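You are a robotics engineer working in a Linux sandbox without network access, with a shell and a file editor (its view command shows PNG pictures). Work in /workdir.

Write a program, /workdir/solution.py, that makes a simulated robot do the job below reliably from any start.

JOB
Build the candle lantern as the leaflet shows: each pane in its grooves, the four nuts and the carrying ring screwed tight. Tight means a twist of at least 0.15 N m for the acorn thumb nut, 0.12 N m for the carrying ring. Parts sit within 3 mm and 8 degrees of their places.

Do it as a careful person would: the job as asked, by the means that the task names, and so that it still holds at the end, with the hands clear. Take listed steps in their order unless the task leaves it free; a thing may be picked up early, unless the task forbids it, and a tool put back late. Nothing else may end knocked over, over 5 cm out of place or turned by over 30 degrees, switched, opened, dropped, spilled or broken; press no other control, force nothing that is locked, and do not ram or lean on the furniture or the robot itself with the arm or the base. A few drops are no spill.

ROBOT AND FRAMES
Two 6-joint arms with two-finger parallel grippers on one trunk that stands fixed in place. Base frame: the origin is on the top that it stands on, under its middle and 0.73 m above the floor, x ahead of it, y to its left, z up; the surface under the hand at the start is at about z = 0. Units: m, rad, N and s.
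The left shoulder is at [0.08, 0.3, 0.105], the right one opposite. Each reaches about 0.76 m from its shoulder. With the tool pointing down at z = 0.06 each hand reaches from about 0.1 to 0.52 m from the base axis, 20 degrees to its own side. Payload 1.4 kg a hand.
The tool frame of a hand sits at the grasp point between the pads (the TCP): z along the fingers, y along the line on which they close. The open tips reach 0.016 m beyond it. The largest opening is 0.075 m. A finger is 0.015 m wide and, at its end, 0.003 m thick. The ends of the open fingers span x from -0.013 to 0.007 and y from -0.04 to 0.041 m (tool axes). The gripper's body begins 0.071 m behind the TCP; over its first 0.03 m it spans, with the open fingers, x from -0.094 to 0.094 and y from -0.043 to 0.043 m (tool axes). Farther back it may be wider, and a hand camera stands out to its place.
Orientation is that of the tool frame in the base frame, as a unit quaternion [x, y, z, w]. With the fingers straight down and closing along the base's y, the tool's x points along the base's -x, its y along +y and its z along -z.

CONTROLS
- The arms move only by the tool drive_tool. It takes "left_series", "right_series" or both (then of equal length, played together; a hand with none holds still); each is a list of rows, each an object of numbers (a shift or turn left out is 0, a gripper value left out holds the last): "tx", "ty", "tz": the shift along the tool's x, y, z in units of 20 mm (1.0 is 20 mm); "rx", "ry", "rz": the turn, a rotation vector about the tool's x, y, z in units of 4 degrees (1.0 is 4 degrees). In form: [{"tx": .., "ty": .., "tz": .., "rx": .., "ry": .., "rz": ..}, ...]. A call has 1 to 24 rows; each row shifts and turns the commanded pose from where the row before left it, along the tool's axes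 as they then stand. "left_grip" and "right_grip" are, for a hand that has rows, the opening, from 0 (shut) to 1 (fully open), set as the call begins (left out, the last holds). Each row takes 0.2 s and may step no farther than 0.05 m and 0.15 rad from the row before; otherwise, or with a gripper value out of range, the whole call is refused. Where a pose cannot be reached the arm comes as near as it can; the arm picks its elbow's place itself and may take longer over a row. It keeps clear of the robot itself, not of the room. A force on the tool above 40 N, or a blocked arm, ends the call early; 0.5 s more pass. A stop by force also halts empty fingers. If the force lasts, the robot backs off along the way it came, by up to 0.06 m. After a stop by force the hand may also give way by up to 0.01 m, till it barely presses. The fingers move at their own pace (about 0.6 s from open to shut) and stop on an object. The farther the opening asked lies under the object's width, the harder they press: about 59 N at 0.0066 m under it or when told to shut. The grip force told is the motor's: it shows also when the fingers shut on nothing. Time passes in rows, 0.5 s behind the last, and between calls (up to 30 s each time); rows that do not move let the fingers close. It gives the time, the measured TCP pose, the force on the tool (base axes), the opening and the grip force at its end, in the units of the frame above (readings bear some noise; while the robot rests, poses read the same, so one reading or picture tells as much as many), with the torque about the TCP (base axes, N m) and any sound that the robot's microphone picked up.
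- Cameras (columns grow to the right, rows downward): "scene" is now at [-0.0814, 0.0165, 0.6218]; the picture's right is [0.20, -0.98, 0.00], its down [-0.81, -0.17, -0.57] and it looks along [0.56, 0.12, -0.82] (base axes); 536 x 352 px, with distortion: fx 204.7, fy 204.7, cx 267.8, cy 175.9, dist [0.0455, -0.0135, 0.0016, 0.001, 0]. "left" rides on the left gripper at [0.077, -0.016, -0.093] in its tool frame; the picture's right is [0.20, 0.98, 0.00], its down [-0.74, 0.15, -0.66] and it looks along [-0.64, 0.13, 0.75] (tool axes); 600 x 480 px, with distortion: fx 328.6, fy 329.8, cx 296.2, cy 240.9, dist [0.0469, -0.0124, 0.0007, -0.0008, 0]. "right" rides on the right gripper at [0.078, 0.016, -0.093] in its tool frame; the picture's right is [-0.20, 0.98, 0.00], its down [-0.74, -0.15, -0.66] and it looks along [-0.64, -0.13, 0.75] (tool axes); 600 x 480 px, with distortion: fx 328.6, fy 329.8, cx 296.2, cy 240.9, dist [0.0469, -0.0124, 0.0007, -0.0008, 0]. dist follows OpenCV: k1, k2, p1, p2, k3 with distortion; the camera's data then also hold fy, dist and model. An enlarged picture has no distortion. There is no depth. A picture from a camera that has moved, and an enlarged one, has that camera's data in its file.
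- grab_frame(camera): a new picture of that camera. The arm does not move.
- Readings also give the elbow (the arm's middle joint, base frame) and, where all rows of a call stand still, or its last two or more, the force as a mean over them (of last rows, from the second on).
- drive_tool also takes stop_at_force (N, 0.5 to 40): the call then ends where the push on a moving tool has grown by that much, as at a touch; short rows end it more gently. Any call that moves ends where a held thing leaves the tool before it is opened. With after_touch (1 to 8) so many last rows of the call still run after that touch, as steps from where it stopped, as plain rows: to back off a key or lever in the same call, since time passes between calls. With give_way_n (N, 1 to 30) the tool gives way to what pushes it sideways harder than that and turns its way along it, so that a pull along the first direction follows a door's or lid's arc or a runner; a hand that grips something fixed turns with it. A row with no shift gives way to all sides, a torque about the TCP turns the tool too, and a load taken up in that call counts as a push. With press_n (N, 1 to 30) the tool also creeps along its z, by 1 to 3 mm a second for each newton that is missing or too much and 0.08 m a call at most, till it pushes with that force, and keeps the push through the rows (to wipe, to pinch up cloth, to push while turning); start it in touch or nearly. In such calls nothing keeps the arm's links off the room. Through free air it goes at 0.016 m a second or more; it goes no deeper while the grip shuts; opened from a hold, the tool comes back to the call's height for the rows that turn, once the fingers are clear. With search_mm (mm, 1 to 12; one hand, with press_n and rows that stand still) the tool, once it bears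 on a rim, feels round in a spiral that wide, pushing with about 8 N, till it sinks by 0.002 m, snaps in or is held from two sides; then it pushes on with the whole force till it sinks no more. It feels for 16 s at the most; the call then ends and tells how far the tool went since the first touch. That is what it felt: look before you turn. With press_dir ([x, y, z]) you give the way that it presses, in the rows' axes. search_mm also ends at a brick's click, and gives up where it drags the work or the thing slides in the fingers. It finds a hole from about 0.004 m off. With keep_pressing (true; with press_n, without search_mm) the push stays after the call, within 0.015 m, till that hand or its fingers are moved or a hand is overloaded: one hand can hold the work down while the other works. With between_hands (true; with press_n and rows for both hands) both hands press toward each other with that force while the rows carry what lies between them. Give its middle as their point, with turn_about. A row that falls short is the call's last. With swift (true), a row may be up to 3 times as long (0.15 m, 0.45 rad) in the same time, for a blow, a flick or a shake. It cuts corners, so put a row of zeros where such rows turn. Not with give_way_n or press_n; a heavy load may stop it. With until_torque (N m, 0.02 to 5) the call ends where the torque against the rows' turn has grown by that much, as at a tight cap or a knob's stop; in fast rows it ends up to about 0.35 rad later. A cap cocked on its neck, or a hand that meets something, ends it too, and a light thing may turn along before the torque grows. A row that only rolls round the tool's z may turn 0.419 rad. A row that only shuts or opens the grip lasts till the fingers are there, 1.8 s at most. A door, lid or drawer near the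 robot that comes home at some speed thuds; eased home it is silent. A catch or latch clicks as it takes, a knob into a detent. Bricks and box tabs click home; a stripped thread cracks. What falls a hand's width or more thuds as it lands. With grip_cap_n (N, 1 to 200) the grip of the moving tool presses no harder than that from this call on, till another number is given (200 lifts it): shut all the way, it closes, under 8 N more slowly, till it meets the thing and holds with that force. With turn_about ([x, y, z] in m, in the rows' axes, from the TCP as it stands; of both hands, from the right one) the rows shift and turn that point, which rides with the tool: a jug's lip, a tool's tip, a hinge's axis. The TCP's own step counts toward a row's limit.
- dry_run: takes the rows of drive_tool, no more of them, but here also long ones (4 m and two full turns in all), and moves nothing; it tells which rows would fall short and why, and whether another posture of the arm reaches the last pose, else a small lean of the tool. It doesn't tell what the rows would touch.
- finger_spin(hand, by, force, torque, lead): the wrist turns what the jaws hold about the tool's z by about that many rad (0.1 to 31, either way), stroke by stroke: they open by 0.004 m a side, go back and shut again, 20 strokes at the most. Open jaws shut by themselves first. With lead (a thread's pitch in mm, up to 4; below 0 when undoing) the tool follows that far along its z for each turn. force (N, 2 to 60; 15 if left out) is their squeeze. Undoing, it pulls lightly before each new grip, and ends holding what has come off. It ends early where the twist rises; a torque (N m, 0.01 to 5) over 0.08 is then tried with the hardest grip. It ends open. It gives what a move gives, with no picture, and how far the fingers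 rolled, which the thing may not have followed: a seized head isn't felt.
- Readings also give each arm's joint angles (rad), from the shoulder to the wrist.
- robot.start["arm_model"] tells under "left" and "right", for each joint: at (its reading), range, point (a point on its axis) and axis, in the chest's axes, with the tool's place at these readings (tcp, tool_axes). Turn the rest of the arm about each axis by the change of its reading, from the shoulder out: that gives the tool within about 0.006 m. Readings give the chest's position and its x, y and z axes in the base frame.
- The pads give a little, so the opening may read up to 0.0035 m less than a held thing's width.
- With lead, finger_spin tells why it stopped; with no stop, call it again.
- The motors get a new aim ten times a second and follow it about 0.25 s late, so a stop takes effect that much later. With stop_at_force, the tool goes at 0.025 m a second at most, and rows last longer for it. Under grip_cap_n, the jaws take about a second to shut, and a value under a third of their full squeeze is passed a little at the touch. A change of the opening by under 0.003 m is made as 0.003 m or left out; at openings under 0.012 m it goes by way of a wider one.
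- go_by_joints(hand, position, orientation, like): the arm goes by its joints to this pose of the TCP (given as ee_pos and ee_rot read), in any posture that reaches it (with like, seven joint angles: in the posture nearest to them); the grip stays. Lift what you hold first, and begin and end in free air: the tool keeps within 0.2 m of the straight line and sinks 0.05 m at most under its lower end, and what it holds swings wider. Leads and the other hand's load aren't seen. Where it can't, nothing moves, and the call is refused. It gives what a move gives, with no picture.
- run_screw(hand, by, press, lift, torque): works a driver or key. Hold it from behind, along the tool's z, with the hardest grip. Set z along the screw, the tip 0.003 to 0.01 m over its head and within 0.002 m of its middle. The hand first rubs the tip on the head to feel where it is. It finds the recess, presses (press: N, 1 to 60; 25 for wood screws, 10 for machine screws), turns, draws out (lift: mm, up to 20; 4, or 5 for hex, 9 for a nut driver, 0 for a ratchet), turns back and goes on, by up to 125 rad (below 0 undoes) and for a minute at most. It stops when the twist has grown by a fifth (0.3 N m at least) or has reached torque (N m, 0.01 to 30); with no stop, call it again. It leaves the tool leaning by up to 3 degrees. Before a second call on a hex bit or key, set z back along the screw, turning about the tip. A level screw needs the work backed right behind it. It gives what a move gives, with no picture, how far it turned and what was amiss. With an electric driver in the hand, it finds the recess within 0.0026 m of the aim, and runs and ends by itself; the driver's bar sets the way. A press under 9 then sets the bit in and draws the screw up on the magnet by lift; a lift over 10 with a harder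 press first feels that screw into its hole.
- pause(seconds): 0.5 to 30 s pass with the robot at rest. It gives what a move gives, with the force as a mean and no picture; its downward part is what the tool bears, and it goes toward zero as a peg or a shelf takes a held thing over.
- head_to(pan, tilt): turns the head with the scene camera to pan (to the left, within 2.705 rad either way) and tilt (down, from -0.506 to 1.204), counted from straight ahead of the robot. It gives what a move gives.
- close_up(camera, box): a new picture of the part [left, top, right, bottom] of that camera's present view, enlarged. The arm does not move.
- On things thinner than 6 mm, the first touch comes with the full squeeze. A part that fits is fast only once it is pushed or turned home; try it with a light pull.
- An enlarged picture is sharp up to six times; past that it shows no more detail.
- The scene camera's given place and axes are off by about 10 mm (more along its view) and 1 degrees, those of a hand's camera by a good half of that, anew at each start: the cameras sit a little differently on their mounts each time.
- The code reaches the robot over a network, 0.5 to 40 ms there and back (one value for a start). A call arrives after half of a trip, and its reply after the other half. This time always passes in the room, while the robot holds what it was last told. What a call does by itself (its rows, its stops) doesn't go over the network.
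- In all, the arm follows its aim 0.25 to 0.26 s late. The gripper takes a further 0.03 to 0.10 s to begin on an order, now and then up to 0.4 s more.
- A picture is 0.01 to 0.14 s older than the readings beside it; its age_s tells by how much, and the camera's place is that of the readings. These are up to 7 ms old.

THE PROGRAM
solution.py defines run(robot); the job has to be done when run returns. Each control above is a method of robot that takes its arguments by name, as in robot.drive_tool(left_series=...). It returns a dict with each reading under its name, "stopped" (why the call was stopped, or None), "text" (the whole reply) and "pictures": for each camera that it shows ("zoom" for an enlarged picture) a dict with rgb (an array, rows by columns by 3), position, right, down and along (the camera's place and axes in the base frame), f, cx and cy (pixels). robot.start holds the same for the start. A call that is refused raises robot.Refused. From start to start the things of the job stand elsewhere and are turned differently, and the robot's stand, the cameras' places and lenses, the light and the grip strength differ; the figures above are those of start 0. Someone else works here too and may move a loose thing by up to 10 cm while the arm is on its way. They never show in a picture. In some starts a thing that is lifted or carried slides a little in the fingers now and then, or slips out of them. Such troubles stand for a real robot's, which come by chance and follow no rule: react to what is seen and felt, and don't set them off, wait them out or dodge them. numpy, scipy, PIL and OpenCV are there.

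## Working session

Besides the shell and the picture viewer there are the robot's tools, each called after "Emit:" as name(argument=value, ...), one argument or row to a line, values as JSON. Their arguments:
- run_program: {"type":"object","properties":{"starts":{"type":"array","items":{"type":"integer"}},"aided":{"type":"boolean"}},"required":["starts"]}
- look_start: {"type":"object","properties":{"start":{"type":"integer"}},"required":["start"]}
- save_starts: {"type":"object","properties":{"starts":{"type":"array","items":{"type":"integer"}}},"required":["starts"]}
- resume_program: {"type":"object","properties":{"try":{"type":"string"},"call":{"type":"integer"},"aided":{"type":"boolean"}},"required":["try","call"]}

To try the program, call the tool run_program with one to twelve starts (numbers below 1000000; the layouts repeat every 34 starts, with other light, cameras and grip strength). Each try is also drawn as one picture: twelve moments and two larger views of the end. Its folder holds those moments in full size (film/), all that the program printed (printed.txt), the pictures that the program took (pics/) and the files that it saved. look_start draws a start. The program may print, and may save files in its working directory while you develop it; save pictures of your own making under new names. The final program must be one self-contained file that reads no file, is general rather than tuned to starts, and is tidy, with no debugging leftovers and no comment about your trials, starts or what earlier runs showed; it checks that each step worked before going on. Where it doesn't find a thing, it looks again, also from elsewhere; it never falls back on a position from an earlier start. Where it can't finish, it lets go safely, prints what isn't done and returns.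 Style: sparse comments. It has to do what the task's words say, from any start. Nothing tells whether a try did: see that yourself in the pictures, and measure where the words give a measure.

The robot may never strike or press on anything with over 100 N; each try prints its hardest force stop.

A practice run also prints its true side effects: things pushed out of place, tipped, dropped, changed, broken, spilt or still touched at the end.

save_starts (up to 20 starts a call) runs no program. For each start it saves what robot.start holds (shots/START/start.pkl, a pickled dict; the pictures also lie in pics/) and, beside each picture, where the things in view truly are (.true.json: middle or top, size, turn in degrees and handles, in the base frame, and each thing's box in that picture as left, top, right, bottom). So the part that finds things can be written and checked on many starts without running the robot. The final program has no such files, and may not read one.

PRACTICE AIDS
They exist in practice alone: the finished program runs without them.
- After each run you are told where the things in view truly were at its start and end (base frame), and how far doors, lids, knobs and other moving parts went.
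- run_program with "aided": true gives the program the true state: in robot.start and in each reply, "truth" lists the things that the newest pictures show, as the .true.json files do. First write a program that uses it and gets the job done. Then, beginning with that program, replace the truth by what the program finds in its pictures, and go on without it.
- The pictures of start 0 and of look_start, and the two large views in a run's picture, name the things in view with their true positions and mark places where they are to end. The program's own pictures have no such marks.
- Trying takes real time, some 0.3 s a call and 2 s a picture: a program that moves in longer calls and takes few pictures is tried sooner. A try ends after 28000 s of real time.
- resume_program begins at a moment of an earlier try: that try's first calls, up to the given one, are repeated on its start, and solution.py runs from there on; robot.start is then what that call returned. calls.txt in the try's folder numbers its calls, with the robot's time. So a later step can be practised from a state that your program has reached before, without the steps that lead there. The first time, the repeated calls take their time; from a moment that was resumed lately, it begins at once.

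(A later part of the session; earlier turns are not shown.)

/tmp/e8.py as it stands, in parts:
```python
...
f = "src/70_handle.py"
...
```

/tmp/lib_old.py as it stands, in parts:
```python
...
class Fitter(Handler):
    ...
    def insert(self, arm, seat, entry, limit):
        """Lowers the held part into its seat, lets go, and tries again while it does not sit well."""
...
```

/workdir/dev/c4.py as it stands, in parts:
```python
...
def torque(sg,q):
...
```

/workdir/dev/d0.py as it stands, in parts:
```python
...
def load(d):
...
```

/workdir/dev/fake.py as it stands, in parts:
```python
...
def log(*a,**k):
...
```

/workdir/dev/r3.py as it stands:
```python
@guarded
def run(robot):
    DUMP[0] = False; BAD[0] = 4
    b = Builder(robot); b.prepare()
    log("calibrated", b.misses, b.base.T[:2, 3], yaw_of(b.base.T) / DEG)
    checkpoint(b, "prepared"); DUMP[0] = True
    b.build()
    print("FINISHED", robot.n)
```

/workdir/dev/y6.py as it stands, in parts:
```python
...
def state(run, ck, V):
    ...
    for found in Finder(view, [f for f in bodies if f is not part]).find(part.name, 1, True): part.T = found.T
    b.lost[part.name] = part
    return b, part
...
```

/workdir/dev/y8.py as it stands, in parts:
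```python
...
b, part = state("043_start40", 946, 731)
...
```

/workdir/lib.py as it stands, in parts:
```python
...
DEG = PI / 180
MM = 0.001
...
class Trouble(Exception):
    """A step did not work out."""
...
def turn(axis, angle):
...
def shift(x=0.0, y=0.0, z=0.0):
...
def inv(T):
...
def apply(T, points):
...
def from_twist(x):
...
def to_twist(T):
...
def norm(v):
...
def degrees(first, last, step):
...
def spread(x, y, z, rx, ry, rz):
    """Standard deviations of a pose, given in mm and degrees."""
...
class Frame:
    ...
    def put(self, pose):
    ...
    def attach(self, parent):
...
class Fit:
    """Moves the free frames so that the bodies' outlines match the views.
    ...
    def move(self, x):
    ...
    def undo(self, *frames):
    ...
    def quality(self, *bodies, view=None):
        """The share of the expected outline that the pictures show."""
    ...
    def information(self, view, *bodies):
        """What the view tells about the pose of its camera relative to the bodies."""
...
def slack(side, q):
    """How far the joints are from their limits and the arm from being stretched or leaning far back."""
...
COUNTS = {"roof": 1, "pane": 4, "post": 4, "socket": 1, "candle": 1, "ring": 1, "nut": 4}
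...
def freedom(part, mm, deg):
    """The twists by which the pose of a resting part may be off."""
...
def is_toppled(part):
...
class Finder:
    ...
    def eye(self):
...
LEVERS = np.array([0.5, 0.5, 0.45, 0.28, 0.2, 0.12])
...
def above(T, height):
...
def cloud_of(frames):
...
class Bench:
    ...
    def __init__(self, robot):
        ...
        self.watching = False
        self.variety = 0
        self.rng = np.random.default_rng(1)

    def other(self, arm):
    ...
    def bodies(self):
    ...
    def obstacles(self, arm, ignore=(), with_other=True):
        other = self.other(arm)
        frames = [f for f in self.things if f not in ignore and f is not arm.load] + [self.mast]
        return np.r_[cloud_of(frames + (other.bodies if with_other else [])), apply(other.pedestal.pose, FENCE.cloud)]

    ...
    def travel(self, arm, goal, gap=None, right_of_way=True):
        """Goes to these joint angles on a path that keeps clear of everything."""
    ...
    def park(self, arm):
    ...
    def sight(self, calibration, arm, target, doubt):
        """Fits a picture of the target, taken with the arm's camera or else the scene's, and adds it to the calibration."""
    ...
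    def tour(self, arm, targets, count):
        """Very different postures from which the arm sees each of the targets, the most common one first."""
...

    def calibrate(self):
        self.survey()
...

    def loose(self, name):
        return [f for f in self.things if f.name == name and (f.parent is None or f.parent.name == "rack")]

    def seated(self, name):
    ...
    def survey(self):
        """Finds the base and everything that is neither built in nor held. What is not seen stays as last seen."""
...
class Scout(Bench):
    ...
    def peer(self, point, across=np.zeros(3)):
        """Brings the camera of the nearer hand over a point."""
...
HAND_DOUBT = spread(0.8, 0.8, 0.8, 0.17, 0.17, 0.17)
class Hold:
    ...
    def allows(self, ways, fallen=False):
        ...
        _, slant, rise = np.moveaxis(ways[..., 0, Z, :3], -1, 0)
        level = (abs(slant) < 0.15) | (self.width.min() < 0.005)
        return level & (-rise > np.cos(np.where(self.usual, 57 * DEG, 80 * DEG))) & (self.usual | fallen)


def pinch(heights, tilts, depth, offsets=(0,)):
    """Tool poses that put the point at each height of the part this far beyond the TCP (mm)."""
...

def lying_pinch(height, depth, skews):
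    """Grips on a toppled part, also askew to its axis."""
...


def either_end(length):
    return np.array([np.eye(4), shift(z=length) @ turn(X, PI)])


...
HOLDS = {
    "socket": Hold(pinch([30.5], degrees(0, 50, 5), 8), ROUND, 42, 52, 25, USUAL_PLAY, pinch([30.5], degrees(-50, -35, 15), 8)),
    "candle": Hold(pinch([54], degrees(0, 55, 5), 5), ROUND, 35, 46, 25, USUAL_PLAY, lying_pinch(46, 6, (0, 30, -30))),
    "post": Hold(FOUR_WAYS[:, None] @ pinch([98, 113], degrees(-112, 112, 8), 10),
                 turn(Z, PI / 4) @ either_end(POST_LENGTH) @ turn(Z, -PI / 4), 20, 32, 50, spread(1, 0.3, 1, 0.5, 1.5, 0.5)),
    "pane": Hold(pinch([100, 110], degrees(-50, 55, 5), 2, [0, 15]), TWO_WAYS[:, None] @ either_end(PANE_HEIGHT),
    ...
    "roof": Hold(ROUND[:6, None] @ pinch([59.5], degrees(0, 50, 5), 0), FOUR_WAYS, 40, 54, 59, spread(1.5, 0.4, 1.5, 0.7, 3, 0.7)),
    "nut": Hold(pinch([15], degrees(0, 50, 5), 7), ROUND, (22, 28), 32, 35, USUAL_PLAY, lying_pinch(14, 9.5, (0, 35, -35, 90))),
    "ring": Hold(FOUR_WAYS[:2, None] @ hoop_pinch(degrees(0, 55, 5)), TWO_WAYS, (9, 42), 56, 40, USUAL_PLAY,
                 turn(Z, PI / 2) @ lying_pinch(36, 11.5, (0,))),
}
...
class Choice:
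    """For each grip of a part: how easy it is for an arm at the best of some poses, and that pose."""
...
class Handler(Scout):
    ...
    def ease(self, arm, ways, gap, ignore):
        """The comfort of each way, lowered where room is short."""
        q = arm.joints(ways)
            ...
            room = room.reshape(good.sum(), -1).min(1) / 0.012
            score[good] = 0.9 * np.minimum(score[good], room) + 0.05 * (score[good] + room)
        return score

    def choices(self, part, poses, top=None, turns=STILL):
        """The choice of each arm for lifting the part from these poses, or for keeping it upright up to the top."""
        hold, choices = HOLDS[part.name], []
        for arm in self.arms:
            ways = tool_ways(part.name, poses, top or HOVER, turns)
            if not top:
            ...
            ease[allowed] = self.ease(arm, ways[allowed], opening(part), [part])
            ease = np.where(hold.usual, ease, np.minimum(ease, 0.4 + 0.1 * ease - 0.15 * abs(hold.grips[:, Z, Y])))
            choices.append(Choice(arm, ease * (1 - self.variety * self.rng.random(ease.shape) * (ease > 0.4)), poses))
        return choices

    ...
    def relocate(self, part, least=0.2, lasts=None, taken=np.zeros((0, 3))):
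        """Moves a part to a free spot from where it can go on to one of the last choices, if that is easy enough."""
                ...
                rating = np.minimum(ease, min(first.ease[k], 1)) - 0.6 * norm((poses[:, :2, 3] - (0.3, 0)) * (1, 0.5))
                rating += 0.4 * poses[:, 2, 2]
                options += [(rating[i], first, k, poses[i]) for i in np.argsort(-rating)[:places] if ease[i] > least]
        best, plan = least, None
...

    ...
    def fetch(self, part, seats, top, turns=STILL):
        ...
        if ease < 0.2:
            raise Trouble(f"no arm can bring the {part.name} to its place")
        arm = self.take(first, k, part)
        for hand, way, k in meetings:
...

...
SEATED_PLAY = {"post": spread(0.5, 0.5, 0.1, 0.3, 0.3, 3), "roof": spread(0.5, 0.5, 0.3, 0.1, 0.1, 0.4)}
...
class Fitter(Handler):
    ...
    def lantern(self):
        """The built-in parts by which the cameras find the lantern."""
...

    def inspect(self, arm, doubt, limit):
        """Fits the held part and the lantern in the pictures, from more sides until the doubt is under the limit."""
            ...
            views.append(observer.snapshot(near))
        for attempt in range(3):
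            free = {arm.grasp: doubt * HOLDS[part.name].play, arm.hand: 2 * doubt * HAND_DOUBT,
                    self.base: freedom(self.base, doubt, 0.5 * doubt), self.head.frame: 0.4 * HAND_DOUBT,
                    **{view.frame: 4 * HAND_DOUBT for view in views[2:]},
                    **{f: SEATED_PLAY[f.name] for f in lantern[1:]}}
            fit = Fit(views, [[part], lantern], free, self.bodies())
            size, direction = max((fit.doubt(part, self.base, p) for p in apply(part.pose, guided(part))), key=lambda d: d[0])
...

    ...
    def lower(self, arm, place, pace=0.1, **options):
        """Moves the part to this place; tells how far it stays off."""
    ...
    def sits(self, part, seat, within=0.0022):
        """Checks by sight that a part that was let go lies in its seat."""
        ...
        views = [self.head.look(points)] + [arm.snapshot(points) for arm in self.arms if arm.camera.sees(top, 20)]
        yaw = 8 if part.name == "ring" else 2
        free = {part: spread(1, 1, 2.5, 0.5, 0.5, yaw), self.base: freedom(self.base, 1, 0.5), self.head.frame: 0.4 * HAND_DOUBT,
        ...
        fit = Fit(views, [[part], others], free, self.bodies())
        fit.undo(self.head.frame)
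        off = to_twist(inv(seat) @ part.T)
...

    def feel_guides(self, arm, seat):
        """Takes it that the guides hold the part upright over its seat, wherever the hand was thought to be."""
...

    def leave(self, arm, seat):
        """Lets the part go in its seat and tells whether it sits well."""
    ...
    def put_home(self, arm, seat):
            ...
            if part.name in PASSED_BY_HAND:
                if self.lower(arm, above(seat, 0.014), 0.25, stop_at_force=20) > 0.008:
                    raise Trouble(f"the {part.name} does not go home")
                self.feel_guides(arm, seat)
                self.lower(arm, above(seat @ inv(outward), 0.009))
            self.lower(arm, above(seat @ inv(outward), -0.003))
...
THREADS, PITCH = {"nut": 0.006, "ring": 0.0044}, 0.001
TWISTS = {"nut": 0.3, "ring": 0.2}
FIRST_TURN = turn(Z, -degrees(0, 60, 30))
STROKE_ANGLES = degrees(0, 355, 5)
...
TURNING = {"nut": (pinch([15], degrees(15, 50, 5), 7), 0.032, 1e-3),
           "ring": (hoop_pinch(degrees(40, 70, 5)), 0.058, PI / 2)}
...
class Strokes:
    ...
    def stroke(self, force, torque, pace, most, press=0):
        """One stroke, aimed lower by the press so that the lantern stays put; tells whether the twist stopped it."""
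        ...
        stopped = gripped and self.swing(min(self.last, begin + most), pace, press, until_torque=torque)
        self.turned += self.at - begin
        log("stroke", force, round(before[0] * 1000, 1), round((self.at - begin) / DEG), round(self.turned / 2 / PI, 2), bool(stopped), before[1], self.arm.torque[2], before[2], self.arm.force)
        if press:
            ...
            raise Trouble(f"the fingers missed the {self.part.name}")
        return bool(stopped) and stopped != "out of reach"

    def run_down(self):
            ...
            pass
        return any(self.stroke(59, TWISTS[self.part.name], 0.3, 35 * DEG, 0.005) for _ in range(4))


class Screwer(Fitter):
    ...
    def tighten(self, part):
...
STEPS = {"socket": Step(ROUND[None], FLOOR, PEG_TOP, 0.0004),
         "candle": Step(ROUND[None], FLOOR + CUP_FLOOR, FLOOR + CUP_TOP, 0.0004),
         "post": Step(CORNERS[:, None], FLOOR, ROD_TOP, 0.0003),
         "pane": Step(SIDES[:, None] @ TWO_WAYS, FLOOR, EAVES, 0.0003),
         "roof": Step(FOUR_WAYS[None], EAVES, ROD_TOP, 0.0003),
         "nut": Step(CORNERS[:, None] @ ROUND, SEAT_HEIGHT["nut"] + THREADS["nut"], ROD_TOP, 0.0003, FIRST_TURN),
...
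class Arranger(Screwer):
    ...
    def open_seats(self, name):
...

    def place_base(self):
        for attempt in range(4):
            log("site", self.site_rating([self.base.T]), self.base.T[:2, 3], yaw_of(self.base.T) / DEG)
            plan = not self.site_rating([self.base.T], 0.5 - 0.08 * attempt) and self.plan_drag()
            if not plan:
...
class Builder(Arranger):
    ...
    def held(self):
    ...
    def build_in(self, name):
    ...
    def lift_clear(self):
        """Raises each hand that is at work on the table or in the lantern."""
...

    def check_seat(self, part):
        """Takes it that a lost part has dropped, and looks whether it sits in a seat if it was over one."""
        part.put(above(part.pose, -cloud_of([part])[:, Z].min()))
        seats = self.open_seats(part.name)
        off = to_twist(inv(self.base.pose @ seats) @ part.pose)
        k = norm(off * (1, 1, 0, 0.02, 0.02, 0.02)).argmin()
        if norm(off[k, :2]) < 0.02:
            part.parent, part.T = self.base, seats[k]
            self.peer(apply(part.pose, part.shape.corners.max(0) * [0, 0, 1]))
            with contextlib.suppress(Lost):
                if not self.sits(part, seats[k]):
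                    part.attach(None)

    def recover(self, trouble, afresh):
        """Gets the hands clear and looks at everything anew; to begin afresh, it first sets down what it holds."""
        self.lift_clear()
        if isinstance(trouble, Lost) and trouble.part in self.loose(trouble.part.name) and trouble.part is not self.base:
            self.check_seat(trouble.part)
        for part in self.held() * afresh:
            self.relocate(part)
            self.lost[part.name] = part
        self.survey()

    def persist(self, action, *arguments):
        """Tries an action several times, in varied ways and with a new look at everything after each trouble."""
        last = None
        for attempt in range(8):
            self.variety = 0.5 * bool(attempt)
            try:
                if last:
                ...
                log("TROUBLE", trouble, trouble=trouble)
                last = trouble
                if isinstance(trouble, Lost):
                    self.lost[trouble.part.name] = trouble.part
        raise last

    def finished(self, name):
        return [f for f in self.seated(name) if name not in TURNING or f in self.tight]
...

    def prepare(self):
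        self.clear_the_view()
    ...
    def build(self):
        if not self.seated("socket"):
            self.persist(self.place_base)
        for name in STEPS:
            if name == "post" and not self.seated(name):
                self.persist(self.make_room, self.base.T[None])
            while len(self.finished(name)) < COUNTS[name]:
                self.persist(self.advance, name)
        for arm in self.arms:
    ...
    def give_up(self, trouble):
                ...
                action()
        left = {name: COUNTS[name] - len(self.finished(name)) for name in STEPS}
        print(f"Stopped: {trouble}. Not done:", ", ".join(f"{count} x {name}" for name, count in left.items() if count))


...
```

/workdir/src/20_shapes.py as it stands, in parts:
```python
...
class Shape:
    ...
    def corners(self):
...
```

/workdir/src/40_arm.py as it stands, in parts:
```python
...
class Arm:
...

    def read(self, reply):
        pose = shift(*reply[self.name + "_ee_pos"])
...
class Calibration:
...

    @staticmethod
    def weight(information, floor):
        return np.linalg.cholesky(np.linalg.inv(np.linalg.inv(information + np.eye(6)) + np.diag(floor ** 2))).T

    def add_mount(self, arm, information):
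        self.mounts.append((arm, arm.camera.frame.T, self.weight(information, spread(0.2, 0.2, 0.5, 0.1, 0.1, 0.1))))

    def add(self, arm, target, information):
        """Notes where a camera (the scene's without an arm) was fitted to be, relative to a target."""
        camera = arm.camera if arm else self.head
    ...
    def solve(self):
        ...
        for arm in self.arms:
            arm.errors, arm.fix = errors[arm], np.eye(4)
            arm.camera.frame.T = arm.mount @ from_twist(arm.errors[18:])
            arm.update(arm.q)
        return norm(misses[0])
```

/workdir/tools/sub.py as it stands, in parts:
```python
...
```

```bash
cd /workdir && grep -h '!!' runs/043_*/log.txt | sed 's/[0-9.]\+/N/g' | cut -c1-220 | sort | uniq -c | sort -rn | head -20; grep -h "stroke 59" runs/043_*/log.txt | cut -d' ' -f5- | head -70; sed -n 150,299p src/30_vision.py
```

```text
     66    !! N drive_tool stopped in row N (right hand): the torque grew by the amount asked; the commanded pose is now the measured one []
     28    !! N drive_tool stopped in row N (left hand): the torque grew by the amount asked; the commanded pose is now the measured one []
     11    !! N drive_tool stopped in row N (left hand): the held thing left the tool; the commanded pose is now the measured one []
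      4    !! N drive_tool None ['left hand out of reach, approached as far as the arm can: row N (row N: joint N at its end (N is at the shoulder); short by N m and N rad)']
      4    !! N drive_tool None ["left hand out of reach, approached as far as the arm can: row N (row N: the arm would meet the robot's body; short by N m and N rad)"]
      3    !! N drive_tool stopped in row N (right hand): the held thing left the tool; the commanded pose is now the measured one []
      3    !! N drive_tool None ['right hand out of reach, approached as far as the arm can: row N (row N: joint N at its end (N is at the shoulder); short by N m and N rad)']
      2    !! N drive_tool None ["left hand out of reach, approached as far as the arm can: row N (row N: the arm can't take that pose from this posture; short by N m and N rad)"]
      1    !! N drive_tool stopped in row N (right hand): the arm was blocked (upper arm on something outside); the commanded pose is now the measured one []
stroke 59 20.7 19 5.93 True 0.01 -0.1 10.9 [-1.9 -2.1 -0.1]
stroke 59 20.9 29 6.0 True 0.0 -0.05 12.7 [-2.3  2.5  0.3]
stroke 59 20.9 15 5.92 True 0.01 -0.17 10.3 [-2.9  2.9 -0.2]
stroke 59 21.1 16 5.96 True -0.09 0.02 10.0 [-5.2 -3.6  1. ]
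stroke 59 41.1 14 3.84 True 0.16 -0.14 10.3 [-1.9  3.4 -0.3]
stroke 59 20.9 32 5.93 False 0.05 0.42 10.1 [-3.1 -4.6  8. ]
stroke 59 20.9 32 6.02 False 0.08 0.36 8.7 [-1.7 -2.3  8. ]
stroke 59 20.9 31 6.11 False 0.08 0.43 9.8 [-1.9 -1.5  7. ]
stroke 59 20.9 32 6.2 False 0.09 0.4 11.8 [-2.6 -0.7  5.9]
stroke 59 20.9 2 0.01 True 0.05 -0.08 10.6 [-1.2  6.3  0.2]
stroke 59 20.9 31 5.97 True 0.12 -0.1 15.6 [-2.9  0.  -0.7]
stroke 59 20.9 19 5.91 True 0.01 -0.06 11.6 [-3.9 -1.4 -0.4]
stroke 59 20.9 15 5.94 True 0.03 -0.15 9.8 [-4.2 -2.3 -0.1]
stroke 59 41.2 33 3.9 False -0.07 0.15 0.9 [ 2.3 -3.   0.3]
stroke 59 8.7 34 3.99 False 0.01 0.11 4.1 [ 0.4 -8.3 -1.1]
stroke 59 8.7 34 4.09 False -0.01 0.66 7.0 [-10.6   8.    0.9]
stroke 59 41.2 31 4.18 True -0.23 0.01 8.7 [-0.7  0.9  1.4]
stroke 59 21.1 31 6.06 True -0.02 0.0 16.1 [0.4 0.5 2.8]
stroke 59 20.8 19 6.04 True 0.01 -0.15 14.7 [-2.6 -0.4  0. ]
stroke 59 20.8 22 5.97 True -0.03 -0.07 13.7 [-1.7 -1.   0.6]
stroke 59 41.3 12 3.84 True 0.13 -0.18 10.6 [-2.4 -1.4 -0.4]
stroke 59 21.0 29 5.99 True 0.0 -0.08 12.3 [-4.2 -3.7  0.7]
stroke 59 20.7 20 5.91 True 0.0 -0.04 13.4 [0.7 0.1 0.5]
stroke 59 21.0 20 6.01 True -0.04 -0.04 13.8 [-1.   0.1  1.4]
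stroke 59 41.2 13 3.84 True 0.16 -0.13 10.3 [-3.8 -1.8 -0.4]
stroke 59 20.9 25 5.95 True -0.16 -0.06 6.5 [-2.2 -1.  -0.8]
stroke 59 20.8 15 5.97 True -0.06 -0.03 15.6 [-2.1 -2.3  0.7]
stroke 59 20.9 24 5.93 True -0.01 -0.05 11.3 [-5.3 -4.5  0.3]
stroke 59 21.0 15 5.92 True -0.01 -0.01 8.5 [-3.2 -4.2 -0.5]
stroke 59 41.3 30 3.89 False -0.1 0.63 9.0 [-0.6  3.4  6.2]
stroke 59 41.5 30 3.97 True 0.15 -0.03 8.0 [-0.6 -1.1  0.1]
stroke 59 20.9 33 6.0 False -0.05 0.2 6.0 [3.5 0.2 7.5]
stroke 59 20.9 31 6.09 False 0.11 0.44 15.0 [2.4 0.1 9.9]
stroke 59 20.7 31 6.17 False -0.08 0.51 12.7 [ 3.1 -0.4 11.4]
stroke 59 20.9 31 6.26 False -0.04 0.44 11.4 [2.8 0.2 8.6]
stroke 59 21.1 8 0.62 True -0.01 -0.06 10.5 [-4.2 -3.3  0.8]
stroke 59 20.9 18 5.99 True -0.04 -0.11 14.2 [-5.1 -0.5 -0.2]
stroke 59 20.9 16 5.92 True -0.04 -0.03 12.0 [-2.6 -1.7  0.3]
stroke 59 21.1 24 5.89 True -0.04 -0.07 10.9 [-0.1 -0.6  1.2]
stroke 59 7.9 9 3.82 True -0.07 -0.1 8.6 [-3.5 -0.5 -0.2]
stroke 59 20.8 18 6.1 True -0.03 -0.04 11.3 [-1.2 -0.5 -0.4]
stroke 59 20.8 18 6.04 True -0.05 -0.04 11.6 [-4.1 -3.5 -0.2]
stroke 59 20.8 18 5.95 True -0.01 -0.1 10.3 [-5.7 -2.7  0.4]
stroke 59 20.8 33 6.01 False 0.06 0.23 10.6 [ 1.4 -0.2  7. ]
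stroke 59 20.8 1 6.01 True 0.0 -0.06 10.9 [-4.1 -2.1  0. ]
stroke 59 8.0 16 3.84 True 0.07 -0.05 12.0 [-3.7 -1.7  0.4]
stroke 59 20.1 30 5.97 True -0.04 0.06 11.4 [ 1.1 -3.1  2. ]
stroke 59 20.7 19 5.95 True -0.04 -0.1 13.5 [ 1.1 -1.   2. ]
stroke 59 21.1 19 5.87 True 0.03 -0.04 12.8 [-0.3  0.4  2.1]
stroke 59 20.7 20 5.96 True -0.05 -0.02 18.1 [-0.7 -1.   1.6]
stroke 59 41.1 8 3.82 True -0.13 -0.17 9.0 [ 1.7 -0.4  5.2]
stroke 59 21.0 15 5.96 True 0.02 -0.08 11.9 [-2.4  5.6 -0.6]
stroke 59 20.8 16 5.96 True 0.01 -0.06 15.7 [-0.4  1.   1.7]
stroke 59 20.8 12 5.97 True -0.01 -0.05 13.2 [0.1 1.1 1. ]
stroke 59 20.8 17 5.95 True 0.05 -0.07 10.9 [-1.5  2.7 -0.5]
stroke 59 8.0 26 3.89 False -0.04 1.15 9.3 [-2.8  0.4  4.8]
stroke 59 41.3 32 3.98 True 0.16 0.04 9.9 [ 1.4 -1.3  1.3]
stroke 59 20.9 33 5.95 False -0.02 0.24 13.0 [ 2.  -1.5  8. ]
stroke 59 20.7 1 5.96 True -0.07 -0.21 10.1 [-5.3 -2.8 -0.1]
stroke 59 20.7 19 5.93 True -0.02 -0.05 12.5 [-1.9 -0.8 -1.4]
stroke 59 20.9 15 5.9 True 0.02 0.02 13.7 [-2.5 -1.2  0.6]
stroke 59 20.7 17 5.93 True -0.06 -0.09 16.7 [-2.3 -1.8 -1.1]
stroke 59 41.3 16 3.84 True 0.08 -0.12 4.4 [-2.  -0.9  0.6]
        outer, inner = (sum(self.view.sample(uv + k * side + r) for k in (-1, 0, 1)) / 3 for r in (reach, -reach))
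        change, mean = outer - inner, (outer + inner) / 2
        if one_edge:
            mean = mean.mean(1, keepdims=True)
        level = mean[..., :1] + 900
        change[..., 1:] = 70 / level * (change[..., 1:] - change[..., :1] * mean[..., 1:] / level)
        change[..., :1] *= 8 / level ** 0.75
        size = norm(change) * np.where(np.sum(change * self.contrast[:, None], 2) < 0, 0.2, 1)
        return size ** 2 / (size ** 2 + 14 ** 2), size

    def likeness(self, offsets):
        """Edge strength, with less credit where a dark part would look pale."""
        within = self.view.sample(self.uv[:, None] + (offsets[:, None] - 3) * self.across[:, None])[..., 0]
        pale = ramp(within / self.view.bright, 0.35, 0.7) * (self.rows[:, 9:] == DARK)
        return (1 - 0.4 * pale) * self.strength(np.tile(offsets, (len(self.uv), 1)))[0]

    def match(self, middle, width):
        """Finds the nearest strong edge within width sigmas of the middle."""
        t = np.linspace(-1, 1, 2 * int(2.5 * width) + 3)
        offsets = np.reshape(middle, (-1, 1)) + (width + 1) * self.sigma[:, None] * t
        sure, size = self.strength(offsets, one_edge=True)
        peak = (size[:, 1:-1] >= size[:, :-2]) & (size[:, 1:-1] > size[:, 2:])
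        k = np.argmax(peak * size[:, 1:-1] * np.exp(-1.2 * t[1:-1] ** 2), 1)
        i = np.arange(len(k))
        a, b, c = (size[i, k + j] for j in range(3))
        fine = np.clip(0.5 * (a - c) / np.minimum(a - 2 * b + c, -1e-6), -0.5, 0.5)
        offset = offsets[i, k + 1] + fine * (offsets[:, 1] - offsets[:, 0])
        self.found = self.uv + offset[:, None] * self.across
        self.sure = sure[i, k + 1] * peak[i, k]

    def miss(self):
        return np.sum((self.found - self.uv) * self.across, 1) / self.sigma

    def weight(self, width):
        share = min(1, 30 / max(1, self.sure.sum()))
        return share * self.sure / (1 + (self.miss() / width) ** 2) ** 2

    def agreement(self):
        return (self.sure > 0.3) & (abs(self.miss()) < np.maximum(2.5, 0.4 * MM * norm(self.slope) / self.sigma))


def rough_offsets(traces, frames, scales, rng):
    """Searches the uncertain poses for the one whose outline lies best on the picture's edges."""
    J = np.vstack([t.jacobian(frames) for t in traces]) @ scales
    U, S, _ = np.linalg.svd(J, full_matrices=False)
    modes = (U * S)[:, :6]
    reach = min(3 * np.percentile(norm(modes), 80) + 3, 150)
    offsets = np.linspace(-reach, reach, int(min(2 * reach, 100)) + 1)
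    step = offsets[1] - offsets[0]
    table = np.vstack([t.likeness(offsets) for t in traces]).astype(np.float32)
    table -= 0.7 * cv2.blur(table, (15, 1))
    leverage = np.cumsum(np.sum(U[:, :6] ** 2 * np.minimum(1, abs(modes).max(0)), 1))
    use = np.searchsorted(leverage, (np.arange(160) + 0.5) / 160 * leverage[-1])
    best, scale = np.zeros((1, modes.shape[1])), 1.1
    for count, keep in ((900, 10), (60, 6), (70, 4), (70, 2), (90, 1)):
        x = (best[:, None] + scale * rng.normal(size=(len(best), count, modes.shape[1]))).reshape(-1, modes.shape[1])
        x = np.r_[best, x]
        blur = max(0.6, 0.2 * scale * np.median(norm(modes)) / step)
        smooth = np.pad(cv2.GaussianBlur(table[use], (0, 1), blur), ((0, 0), (1, 1)))
        index = np.clip(np.rint((x @ modes[use].T + reach) / step) + 1, 0, len(offsets) + 1).astype(int)
        score = smooth[np.arange(len(use)), index].mean(1)
        score -= 0.012 * abs(score.max()) * np.sum(x * x, 1)
        best, scale = x[np.argsort(-score)[:keep]], scale * 0.42
    return np.split(modes @ best[0], np.cumsum([len(t.uv) for t in traces])[:-1])


class Fit:
    """Moves the free frames so that the bodies' outlines match the views.

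    groups: lists of bodies that are searched for together; free: {frame: its standard deviations or twists};
    searches: how widely to search in each try, as long as the match is poor.
    """

    def __init__(self, views, groups, free, others=(), searches=(1, 1, 2.5, 0.5, 1.5, 0.5)):
        self.frames = list(free)
        self.scales = block_diag(*(s if s.ndim > 1 else np.diag(s) for s in free.values()))
        self.before = [f.T for f in self.frames]
        self.x, self.traces = np.zeros(len(self.scales)), []
        results = []
        for k, scale in enumerate(searches):
            if k % 2 == 0:
                self.move(0 * self.x)
            self.descend(views, groups, others, scale, np.random.default_rng(k))
            qualities = [self.quality(*g) for g in groups]
            results.append((np.mean(qualities) - 0.002 * self.x @ self.x, self.x, self.traces, self.covariance))
            if min(qualities) > 0.84:
                break
        _, x, self.traces, self.covariance = max(results, key=lambda result: result[0])
        self.move(x)

    def descend(self, views, groups, others, scale, rng):
        bodies = [b for g in groups for b in g]
        blockers = [f for f in others if f not in bodies]
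        for round_, width in enumerate((4, 4, 3, 2.5, 2.5)):
            if round_ in (0, 2):
                solids = Solids(bodies + blockers, blockers)
                self.traces = [t for t in (Trace(v, b, solids) for v in views for b in bodies) if len(t.uv) > 3]
            middles = {}
            for view, group in itertools.product(views, groups) if round_ == 0 else ():
                some = [t for t in self.traces if t.view is view and t.body in group]
                if sum(len(t.uv) for t in some) > 12:
                    middles.update(zip(some, rough_offsets(some, self.frames, scale * self.scales, rng)))
            for t in self.traces:
                t.match(middles.get(t, 0), width)
            for tolerance in (30, 8, 3) if middles else (width, 2):
                self.solve(tolerance)

    def solve(self, tolerance):
        A, b = np.eye(len(self.x)), -self.x
        for t in self.traces:
            J = t.jacobian(self.frames) @ self.scales / t.sigma[:, None]
            weighted = J.T * t.weight(tolerance)
            A, b = A + weighted @ J, b + weighted @ t.miss()
        self.covariance = self.scales @ np.linalg.inv(A) @ self.scales.T
        self.move(self.x + np.linalg.solve(A, b))

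    def move(self, x):
        self.x = x
        for f, T, twist in zip(self.frames, self.before, (self.scales @ x).reshape(-1, 6)):
            f.T = T @ from_twist(twist)
        for t in self.traces:
            t.project()

    def undo(self, *frames):
        for f, T in zip(self.frames, self.before):
            if f in frames or not frames:
                f.T = T

    def quality(self, *bodies, view=None):
        """The share of the expected outline that the pictures show."""
        some = [t for t in self.traces if t.body in bodies and view in (None, t.view)]
        return sum(t.agreement().sum() for t in some) / (sum((t.agreement() | ~t.faint).sum() for t in some) + 4)

    def doubt(self, body, other, point):
        """The level direction in which a point of the body is least certain relative to the other, and by how much."""
        blocks = []
        for f in self.frames:
            a = f.pose[:2, :3] * (body.under(f) - other.under(f))
            blocks.append(np.c_[a, np.cross(apply(inv(f.pose), point), a)])
        values, vectors = np.linalg.eigh(np.hstack(blocks) @ self.covariance @ np.hstack(blocks).T)
        return np.sqrt(values[1]), np.r_[vectors[:, 1], 0]

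    def information(self, view, *bodies):
        """What the view tells about the pose of its camera relative to the bodies."""
        A = np.zeros((6, 6))
        for t in self.traces:
            if t.view is view and t.body in bodies:
                J = t.jacobian([view.frame]) / t.sigma[:, None]
                A += J.T * t.weight(2) @ J
        return A
```

```bash
cd /workdir && cat > /tmp/e1.py <<'EOF'
import sys; sys.path.insert(0, "/workdir/tools")
from sub import sub, between
B, H, F, S, T, J = ("src/" + n + ".py" for n in "60_bench 70_handle 75_fit 77_screw 78_site 80_job".split())
# calibration
between(B, "    def calibrate(self):", "    def loose(self, name):", '''    def stays(self, target):
        """Whether the scene camera still shows the target in its place."""
        view, before = self.head.look(apply(target.pose, target.shape.corners)), target.T
        fit = Fit([view], [[target]], {target: freedom(target, 3, 2)}, self.bodies())
        moved = norm((target.T - before)[:3, 3])
        log("stays", target.name, fit.quality(target), moved * 1000)
        fit.undo()
        return fit.quality(target) > 0.5 and moved < 0.005

    def calibrate(self):
        for arm in self.arms:
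            arm.correct(np.zeros(len(ARM_ERRORS)))
        self.survey()
        targets = [self.base] + self.loose("roof")
        calibration = Calibration(self.arms, self.head, targets)
        watched = [target for target in targets if self.sight(calibration, None, target, 1)]
        for arm in self.arms:
            fit = Fit([arm.camera.whole], [arm.fingers], {arm.camera.frame: ARM_ERRORS[18:] * 1.3})
            if fit.quality(*arm.fingers) > 0.6:
                calibration.add_mount(arm, fit.information(arm.camera.whole, *arm.fingers))
            else:
                fit.undo()
            stops, seen = self.tour(arm, targets, 9), 0
            while stops:
                q, target = stops.pop(np.argmin([norm((q - arm.q) * LEVERS) for q, _ in stops]) if seen else 0)
                self.travel(arm, q)
                seen += self.sight(calibration, arm, target, (4, 2.5, 2, 1.5)[min(seen, 3)])
            self.park(arm)
            if seen < 5 or not all(map(self.stays, watched)):
                raise Trouble(f"the {arm.name} camera does not find the base and the roof in their places")
        self.survey()

''')
sub("src/40_arm.py", '''            arm.errors, arm.fix = errors[arm], np.eye(4)
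            arm.camera.frame.T = arm.mount @ from_twist(arm.errors[18:])
            arm.update(arm.q)
''', '''            arm.correct(errors[arm])
''')
sub("src/40_arm.py", '''    def read(self, reply):''', '''    def correct(self, errors):
        self.errors, self.fix = errors, np.eye(4)
        self.camera.frame.T = self.mount @ from_twist(errors[18:])
        self.update(self.q)

    def read(self, reply):''')
# tabu
sub(B, "        self.variety = 0\n", "        self.goal, self.shunned = None, []\n")
sub(H, '''            score[good] = 0.9 * np.minimum(score[good], room) + 0.05 * (score[good] + room)
''', '''            score[good] = 0.9 * np.minimum(score[good], room) + 0.05 * (score[good] + room)
        for goal in self.shunned:
            near = norm(norm((ways - goal) * (0.03, 0.03, 0.06, 1))).min(-1) < 0.03
            score[near] = np.minimum(score[near], np.clip(0.6 * score[near], 0.25, 0.6))
''')
sub(H, '"""The comfort of each way, lowered where room is short."""', '"""The comfort of each way, lowered where room is short or where a try has failed."""')
sub(H, '''            choices.append(Choice(arm, ease * (1 - self.variety * self.rng.random(ease.shape) * (ease > 0.4)), poses))
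''', '''            choices.append(Choice(arm, ease * ((skew < 0.1) | (not top)), poses))
''')
sub(H, '''0.4 + 0.1 * ease - 0.15 * abs(hold.grips[:, Z, Y])))''', '''0.4 + 0.1 * ease - 0.15 * skew))''')
sub(H, '''        hold, choices = HOLDS[part.name], []
''', '''        hold, choices = HOLDS[part.name], []
        skew = abs(hold.grips[:, Z, Y])
''')
sub(H, '''        other = self.other(arm)
        if not other.load and norm(''', '''        other, self.goal = self.other(arm), goal
        if not other.load and norm(''')
sub(J, '''        last = None
        for attempt in range(8):
            self.variety = 0.5 * bool(attempt)
''', '''        last, self.goal, self.shunned = None, None, []
        for attempt in range(8):
''')
sub(J, '''                last = trouble
''', '''                last = trouble
                self.shunned += [self.goal] * (self.goal is not None)
''')
# slanted grips
between(H, "def lying_pinch(", "def either_end(", '''def skew_pinch(height, depth, skews, tilts=np.outer((1, -1), (58, 74, 90, 115)) * DEG):
    """Grips that are also askew to the part's axis; unless tilts are given, on a toppled part."""
    return (shift(z=height * MM) @ turn(X, np.array(skews) * DEG)[:, None] @ pinch([0], tilts, depth)).reshape(-1, 4, 4)


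''')
sub(H, "lying_pinch(46, 6, (0, 30, -30))", "skew_pinch(46, 6, (0, 30, -30))")
sub(H, "USUAL_PLAY, lying_pinch(14, 9.5, (0, 35, -35, 90))),", "USUAL_PLAY,\n                np.r_[skew_pinch(14, 9.5, (0, 35, -35, 90)), skew_pinch(15, 7, (20, -20), degrees(0, 45, 15))]),")
sub(H, "lying_pinch(36, 11.5, (0,))", "skew_pinch(36, 11.5, (0,))")
sub(H, "level = (abs(slant) < 0.15) | (self.width.min() < 0.005)", "level = (abs(slant) < np.where(self.usual, 0.15, 0.4)) | (self.width.min() < 0.005)")
# fallback
sub(H, '''            raise Trouble(f"no arm can bring the {part.name} to its place")
''', '''            self.relocate(part)
            raise Lost(part, "cannot be brought to its place")
''')
sub(H, "                rating += 0.4 * poses[:, 2, 2]\n", "                rating += 0.4 * poses[:, Z, Z] - 0.3 * poses[:, X, Z] * is_toppled(part)\n")
# put_home
sub(F, '''                if self.lower(arm, above(seat, 0.014), 0.25, stop_at_force=20) > 0.008:
                    raise Trouble(f"the {part.name} does not go home")
                self.feel_guides(arm, seat)
''', '''                self.slide_down(arm, seat)
''')
sub(F, '''    def leave(self, arm, seat):''', '''    def slide_down(self, arm, seat):
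        """Lowers a long part along its guides until it is nearly home, as long as it keeps sinking."""
        before, left = 2, 1
        while left < before - 0.001:
            before, left = left, self.lower(arm, above(seat, 0.014), 0.25, stop_at_force=20)
            self.feel_guides(arm, seat)
            if left < 0.008:
                return
        raise Trouble(f"the {arm.load.name} does not go home")

    def leave(self, arm, seat):''')
# seated play
sub(F, '''    def inspect(self, arm, doubt, limit):''', '''    @staticmethod
    def play_of(parts):
        """Draws built-in parts halfway back to their seats, and tells how far they may lie from there."""
        for part in parts:
            seats = STEPS[part.name].seats.reshape(-1, 4, 4)
            part.T = between(part.T, seats[norm(to_twist(inv(seats) @ part.T) * REACH).argmin()], 0.5)
        return {part: SEATED_PLAY[part.name] for part in parts}

    def inspect(self, arm, doubt, limit):''')
sub(F, '''        for attempt in range(3):
            free = {arm.grasp''', '''        play = self.play_of(lantern[1:])
        for attempt in range(3):
            free = {arm.grasp''')
sub(F, '''                    **{view.frame: 4 * HAND_DOUBT for view in views[2:]},
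                    **{f: SEATED_PLAY[f.name] for f in lantern[1:]}}
''', '''                    **{view.frame: 4 * HAND_DOUBT for view in views[2:]}, **play}
''')
between(F, "        yaw = 8 if part.name", "        fit.undo(self.head.frame)", '''        ring = part.name == "ring"
        free = {part: spread(1, 1, 2.5, 0.5, 0.5, 2 + 6 * ring), self.base: freedom(self.base, 1, 0.5), self.head.frame: 0.4 * HAND_DOUBT,
                **{view.frame: 4 * HAND_DOUBT for view in views[1:]}, **self.play_of(others[1:])}
        fits = []
        for part.T in part.T @ turn(Z, degrees(0, 150 * ring, 30)):
            fits.append(Fit(views, [[part], others], free, self.bodies()))
            fits[-1].undo()
            if fits[-1].quality(part) > 0.75:
                break
        fit = max(fits, key=lambda fit: fit.quality(part))
        fit.move(fit.x)
''')
# strokes
sub(S, '''        return bool(stopped) and stopped != "out of reach"
''', '''        return "torque" in str(stopped) or (press > 0 and twist > SURE_TWIST)
''')
sub(S, '''        self.turned += self.at - begin
''', '''        self.turned, twist = self.turned + self.at - begin, self.arm.torque[Z]
''')
sub(S, '''TWISTS = {"nut": 0.3, "ring": 0.2}
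''', '''# The twist that ends a firm stroke and that stroke's length; a twist that friction alone never gives.
FIRM, SURE_TWIST = {"nut": (0.3, 35 * DEG), "ring": (0.2, 22 * DEG)}, 0.36
''')
sub(S, '''        return any(self.stroke(59, TWISTS[self.part.name], 0.3, 35 * DEG, 0.005) for _ in range(4))
''', '''        torque, length = FIRM[self.part.name]
        return any(self.stroke(59, torque, 0.3, length, 0.005) for _ in range(6))
''')
# recover
between(J, "    def check_seat(self, part):", "    def persist(", '''    def check_seat(self, part):
        """Takes it that a lost part has dropped, and looks whether it sits in a seat if it was over one."""
        seat = part.T if part.parent is self.base else None
        part.attach(None)
        part.put(above(part.pose, -cloud_of([part])[:, Z].min()))
        if seat is None:
            seats = self.open_seats(part.name)
            seat = seats[norm(to_twist(inv(self.base.pose @ seats) @ part.pose) * (1, 1, 0, 0.02, 0.02, 0.02)).argmin()]
        if norm((self.base.pose @ seat - part.pose)[:2, 3]) < 0.02:
            part.parent, part.T = self.base, seat
            self.peer(apply(part.pose, part.shape.corners.max(0) * [0, 0, 1]))
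            with contextlib.suppress(Lost):
                if not self.sits(part, seat):
                    part.attach(None)

    def recover(self, trouble, afresh):
        """Gets the hands clear and looks at everything anew; to begin afresh, it first sets down what it holds."""
        self.lift_clear()
        if isinstance(trouble, Lost) and any(trouble.part in self.loose(name) + self.slack(name) for name in STEPS):
            self.check_seat(trouble.part)
        for part in self.held() * afresh:
            self.relocate(part)
            self.lost[part.name] = part
        self.survey()

''')
between(J, "    def finished(self, name):", "    def prepare(self):", '''    def slack(self, name):
        return [f for f in self.seated(name) if name in TURNING and f not in self.tight]

    def left_to_do(self, name):
        return COUNTS[name] - len(self.seated(name)) + len(self.slack(name))

    def advance(self, name):
        """Builds in one more part of this kind, or tightens one."""
        if self.slack(name):
            part = self.slack(name)[0]
            self.tighten(part)
            self.tight.append(part)
        elif self.left_to_do(name):
            self.build_in(name)

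''')
sub(J, "            while len(self.finished(name)) < COUNTS[name]:\n", "            while self.left_to_do(name):\n")
sub(J, '''        left = {name: COUNTS[name] - len(self.finished(name)) for name in STEPS}
        print(f"Stopped: {trouble}. Not done:", ", ".join(f"{count} x {name}" for name, count in left.items() if count))
''', '''        left = [f"{self.left_to_do(name)} x {name}" for name in STEPS if self.left_to_do(name)]
        print(f"Stopped: {trouble}. Not done:", ", ".join(left) or "taking the hands away")
''')
sub(J, '''            self.persist(self.place_base)
''', '''            self.persist(self.place_base, 0.5)
''')
sub(J, '''                self.persist(self.make_room, self.base.T[None])
''', '''                self.persist(self.place_base, 0.3)
                self.persist(self.make_room, self.base.T[None])
''')
sub(T, '''    def place_base(self):
''', '''    def place_base(self, least):
''')
sub(T, "0.5 - 0.08 * attempt", "least * (1 - 0.16 * attempt)")
EOF
python3 /tmp/e1.py && grep -n "finished\|variety\|TWISTS\|lying_pinch" src/*.py dev/inject.py dev/x3.py dev/f2.py dev/r3.py tools/*.py tools/*.sh; cat tools/fake.sh
```

```text
dev/x3.py:14:            while len(b.finished(name)) < COUNTS[name]: b.persist(b.advance, name)
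dev/f2.py:28:            b.variety=.5*bool(attempt)
dev/f2.py:33:            b.variety=0;print('  axis',round(np.arctan2(part.pose[1,2],part.pose[0,2])/DEG),'lean',round(lean_of(part.pose)/DEG),'base',b.base.T[:2,3].round(2),[c.ease.max().round(2) for c in b.beginnings(part)]);why(b,part,part.pose@HOLDS[name].symmetry)
#!/bin/bash
# fake.sh starts... : kinematic dry runs on two CPUs
cd /workdir; a=();b=();i=0; for s in "$@"; do if ((i%2)); then a+=($s); else b+=($s); fi; i=$((i+1)); done
(timeout 570 python3 dev/fake.py ${a[@]} > /tmp/f1.txt 2>&1 & timeout 570 python3 dev/fake.py ${b[@]} > /tmp/f2.txt 2>&1; wait); cat /tmp/f1.txt /tmp/f2.txt | cut -c1-${CUT:-700}
```

```bash
cd /workdir && cat > /tmp/e2.py <<'EOF'
import sys; sys.path.insert(0, "/workdir/tools")
from sub import sub, between
sub("src/80_job.py", '''                if not self.sits(part, seat):
                    part.attach(None)
''', '''                if not self.sits(part, seat):
                    self.lost.pop(part.name).attach(None)
''')
sub("dev/x3.py", "while len(b.finished(name)) < COUNTS[name]:", "while b.left_to_do(name):")
EOF
python3 /tmp/e2.py; cat dev/x3.py; cat dev/f2.py; grep -h "sits ring" runs/043_*/log.txt | cut -d' ' -f5- ; ./build.sh dev/log.py dev/r3.py; sed -i 's/    b.lost\[part.name\] = part/    b.lost[part.name] = part; b.shunned = []; b.goal = None/' dev/y6.py; python3 dev/y6.py; cat dev/y8.py
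```

```text
@guarded
def run(robot):
    BAD[0] = 25
    b = Builder(robot); b.prepare()
    log("calibrated", b.misses, b.base.T[:2, 3], yaw_of(b.base.T) / DEG)
    DUMP[0] = True
    rng = np.random.default_rng(int(abs(b.base.T[0, 3]) * 1e7))
    for name in ("socket", "candle", "post", "pane", "nut", "ring"):
        if rng.random() < (0.2 if name in ("socket", "ring") else 0.35): DROPS[name] = [0] * int(rng.integers(COUNTS[name])) + [1]
    b.persist(b.place_base)
    for name in STEPS:
        if name == "post": b.persist(b.make_room, b.base.T[None])
        try:
            while b.left_to_do(name): b.persist(b.advance, name)
        except Trouble as t:
            b.give_up(t)
            if name in ("post", "roof") or b.held(): return
    for arm in b.arms: b.persist(b.park, arm)
    print("FINISHED", robot.n)
"""Fake runs with fallen parts: f2.py kind count starts..."""
from fake import *
Builder.examine=lambda *a:None
if os.environ.get('W2'):os.environ['W']='1'
name,count=sys.argv[1],int(sys.argv[2])
for d in PANOS:
    n=d.split('start')[-1]
    if n not in sys.argv[3:]:continue
    b=world(d);b.place_base();b.make_room(b.base.T[None])
    for step in STEPS:
        if step==name:break
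        for f,T in zip(b.loose(step),STEPS[step].seats[:,0]):
            f.parent,f.T=b.base,T.copy()
            if step in TURNING:f.T=above(f.T,-THREADS[step]);b.tight.append(f)
    rng=np.random.default_rng(int(n));state=[(f,f.parent,f.T) for f in b.things];res=[]
    for i in range(count):
        for f,f.parent,f.T in state:pass
        for a in b.arms:
            a.load=None;a.update(b.parking(a));a.aim=a.q
        part=b.loose(name)[i%len(b.loose(name))];b.lost={name:part};OUT.clear()
        if name=='pane':
            part.attach(None);k=rng.integers(1,5);part.T=part.T@FALLEN[k];OUT.append('k%d'%k)
            b.next_part=lambda name:(b.held() or [part])[0]
        else:
            T=turn(Z,rng.uniform(-PI,PI))@TOPPLED[name][0];part.T=shift(*(centre(part)-apply(T,part.shape.core))[:2])@T
            b.next_part=lambda name:part
        for attempt in range(2):
            b.variety=.5*bool(attempt)
            try:b.build_in(name);ok=1;break
            except (Trouble,SystemError) as t:ok=0;OUT.append('!'+str(t)[:12])
        res.append(ok)
        if not ok and os.environ.get('Y'):
            b.variety=0;print('  axis',round(np.arctan2(part.pose[1,2],part.pose[0,2])/DEG),'lean',round(lean_of(part.pose)/DEG),'base',b.base.T[:2,3].round(2),[c.ease.max().round(2) for c in b.beginnings(part)]);why(b,part,part.pose@HOLDS[name].symmetry)
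        if not ok or os.environ.get('A'):print('  ',n,centre(part)[:2].round(2) if not ok else '',' '.join(OUT)[:200])
    print(n,name,res,flush=True)
sits ring 0.934 [ 0.37 -1.93  0.74  0.31 -0.42  0.77]
sits ring 0.908 [ 0.41 -0.73  0.36  0.58 -0.42  0.5 ]
sits ring 0.788 [ 1.05  0.74 -0.22 -0.12 -0.17  1.05]
sits ring 0.966 [ 0.3  -0.85  0.76 -0.32 -0.1  -2.67]
sits ring 0.911 [-0.56  0.44 -0.13 -0.35 -0.04  0.93]
sits ring 0.946 [ 0.4   0.18 -0.03  0.04  0.03  3.33]
sits ring 0.909 [ 0.12  0.47 -0.3  -0.34 -0.19  2.4 ]
sits ring 0.968 [ 0.64  0.24 -0.29 -0.23  0.14  2.64]
sits ring 0.919 [ 0.45 -0.65  1.4   0.16 -0.11 -0.74]
sits ring 0.387 [ 2.36 -3.23  2.6  -0.23  0.31 11.29]
sits ring 0.39 [ 0.64 -2.03 -2.03 -0.69 -0.16  1.58]
sits ring 0.895 [-0.72  0.71 -0.19 -0.32  0.17 -0.8 ]
sits ring 0.963 [ 0.18 -0.45  0.97 -0.22 -0.19  0.87]
sits ring 0.97 [-0.27 -0.5   0.33  0.05 -0.15 -0.07]
sits ring 0.977 [ 0.17 -0.51  0.49 -0.16 -0.1   0.8 ]
sits ring 0.853 [-0.24  0.44 -0.23 -0.21  0.01  0.95]
sits ring 0.861 [0.32 0.33 0.22 0.1  0.04 2.19]
sits ring 0.917 [-0.74 -0.81 -0.76  0.14 -0.2   0.29]
sits ring 0.415 [ 0.19  0.89  0.59 -0.26 -0.17 -4.76]
sits ring 0.899 [-0.24  1.01 -0.13  0.3  -0.17 -0.95]
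sits ring 0.875 [-0.24  0.03  0.65  0.03 -0.14  2.9 ]
043_start40 base [ 0.28 -0.12] 38.035095870906176 part [ 0.53 -0.33  0.01] [ 0.49 -0.87  0.  ] in base [ 0.07 -0.32  0.01]
[('leaflet', array([0.59, 0.14])), ('base', array([ 0.28, -0.12])), ('rack', array([ 0.32, -0.39])), ('ring', array([ 0.13, -0.06])), ('nut', array([ 0.52, -0.32]))]
left [0. 0. 0. 0. 0. 0. 0. 0. 0. 0. 0. 0. 0. 0. 0. 0. 0. 0. 0. 0. 0. 0. 0. 0. 0. 0. 0. 0. 0. 0. 0. 0. 0. 0. 0. 0. 0. 0. 0. 0. 0. 0. 0. 0. 0. 0. 0. 0. 0. 0. 0.]
right [0.   0.   0.   0.   0.   0.   0.   0.   0.   0.   0.   0.   0.45 0.46 0.5  0.   0.   0.   0.42 0.37 0.38 0.39 0.37 0.   0.   0.   0.   0.   0.   0.38 0.41 0.37 0.38 0.38 0.37 0.   0.   0.   0.   0.   0.   0.   0.
 0.   0.   0.   0.   0.   0.   0.   0.  ]
043_start42 base [ 0.28 -0.08] 67.13478085766049 part [ 0.37 -0.14  0.01] [-0.  0.  1.] in base [-0.02 -0.1   0.01]
[('leaflet', array([0.6 , 0.12])), ('base', array([ 0.28, -0.08])), ('rack', array([ 0.3 , -0.37])), ('ring', array([ 0.24, -0.22])), ('nut', array([ 0.37, -0.14]))]
left [0. 0. 0. 0. 0. 0. 0. 0. 0. 0. 0. 0. 0. 0. 0. 0. 0. 0. 0. 0. 0. 0. 0. 0. 0. 0. 0. 0. 0. 0. 0. 0. 0. 0. 0. 0. 0. 0. 0. 0. 0. 0. 0. 0. 0. 0. 0. 0. 0. 0. 0.]
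right [0.   0.   0.   0.   0.   0.   0.   0.   0.   0.   0.   0.   0.   0.   0.   0.   0.   0.   0.   0.   0.   0.   0.   0.   0.   0.   0.   0.   0.   0.   0.   0.   0.   0.   0.   0.   0.   0.   0.   0.   0.   0.   0.
 0.42 0.41 0.41 0.42 0.39 0.   0.   0.  ]
__name__ = "x"; exec(open("dev/y6.py").read())
b, part = state("043_start40", 946, 731)
hold = HOLDS["nut"]; spots = b.free_spots(part); print(len(spots))
first = b.beginnings(part)[1]
x, y, _ = b.rng.choice(spots, 30).T
upright = b.choices(part, flat(x, y, b.rng.uniform(-PI, PI, len(x))))
for c in upright: print("upright", c.arm.name, c.ease)
for k in np.argsort(-first.ease)[:8]:
    poses = b.resting_poses(part, hold.grips[k], spots)
    ease = b.ease(first.arm, stacked(poses @ hold.grips[k], HOVER, 0.025), hold.gap, [part])
    good = np.flatnonzero(ease > 0.2)
    onward = [common_grip(b.choices(part, poses[i] @ hold.symmetry), upright)[0] for i in good]
    print(k, round(first.ease[k], 2), hold.grips[k][:3, Z], "ok", len(good), "upright", np.sum(poses[good, 2, 2] > 0.9), np.sort(onward)[::-1][:8])
```

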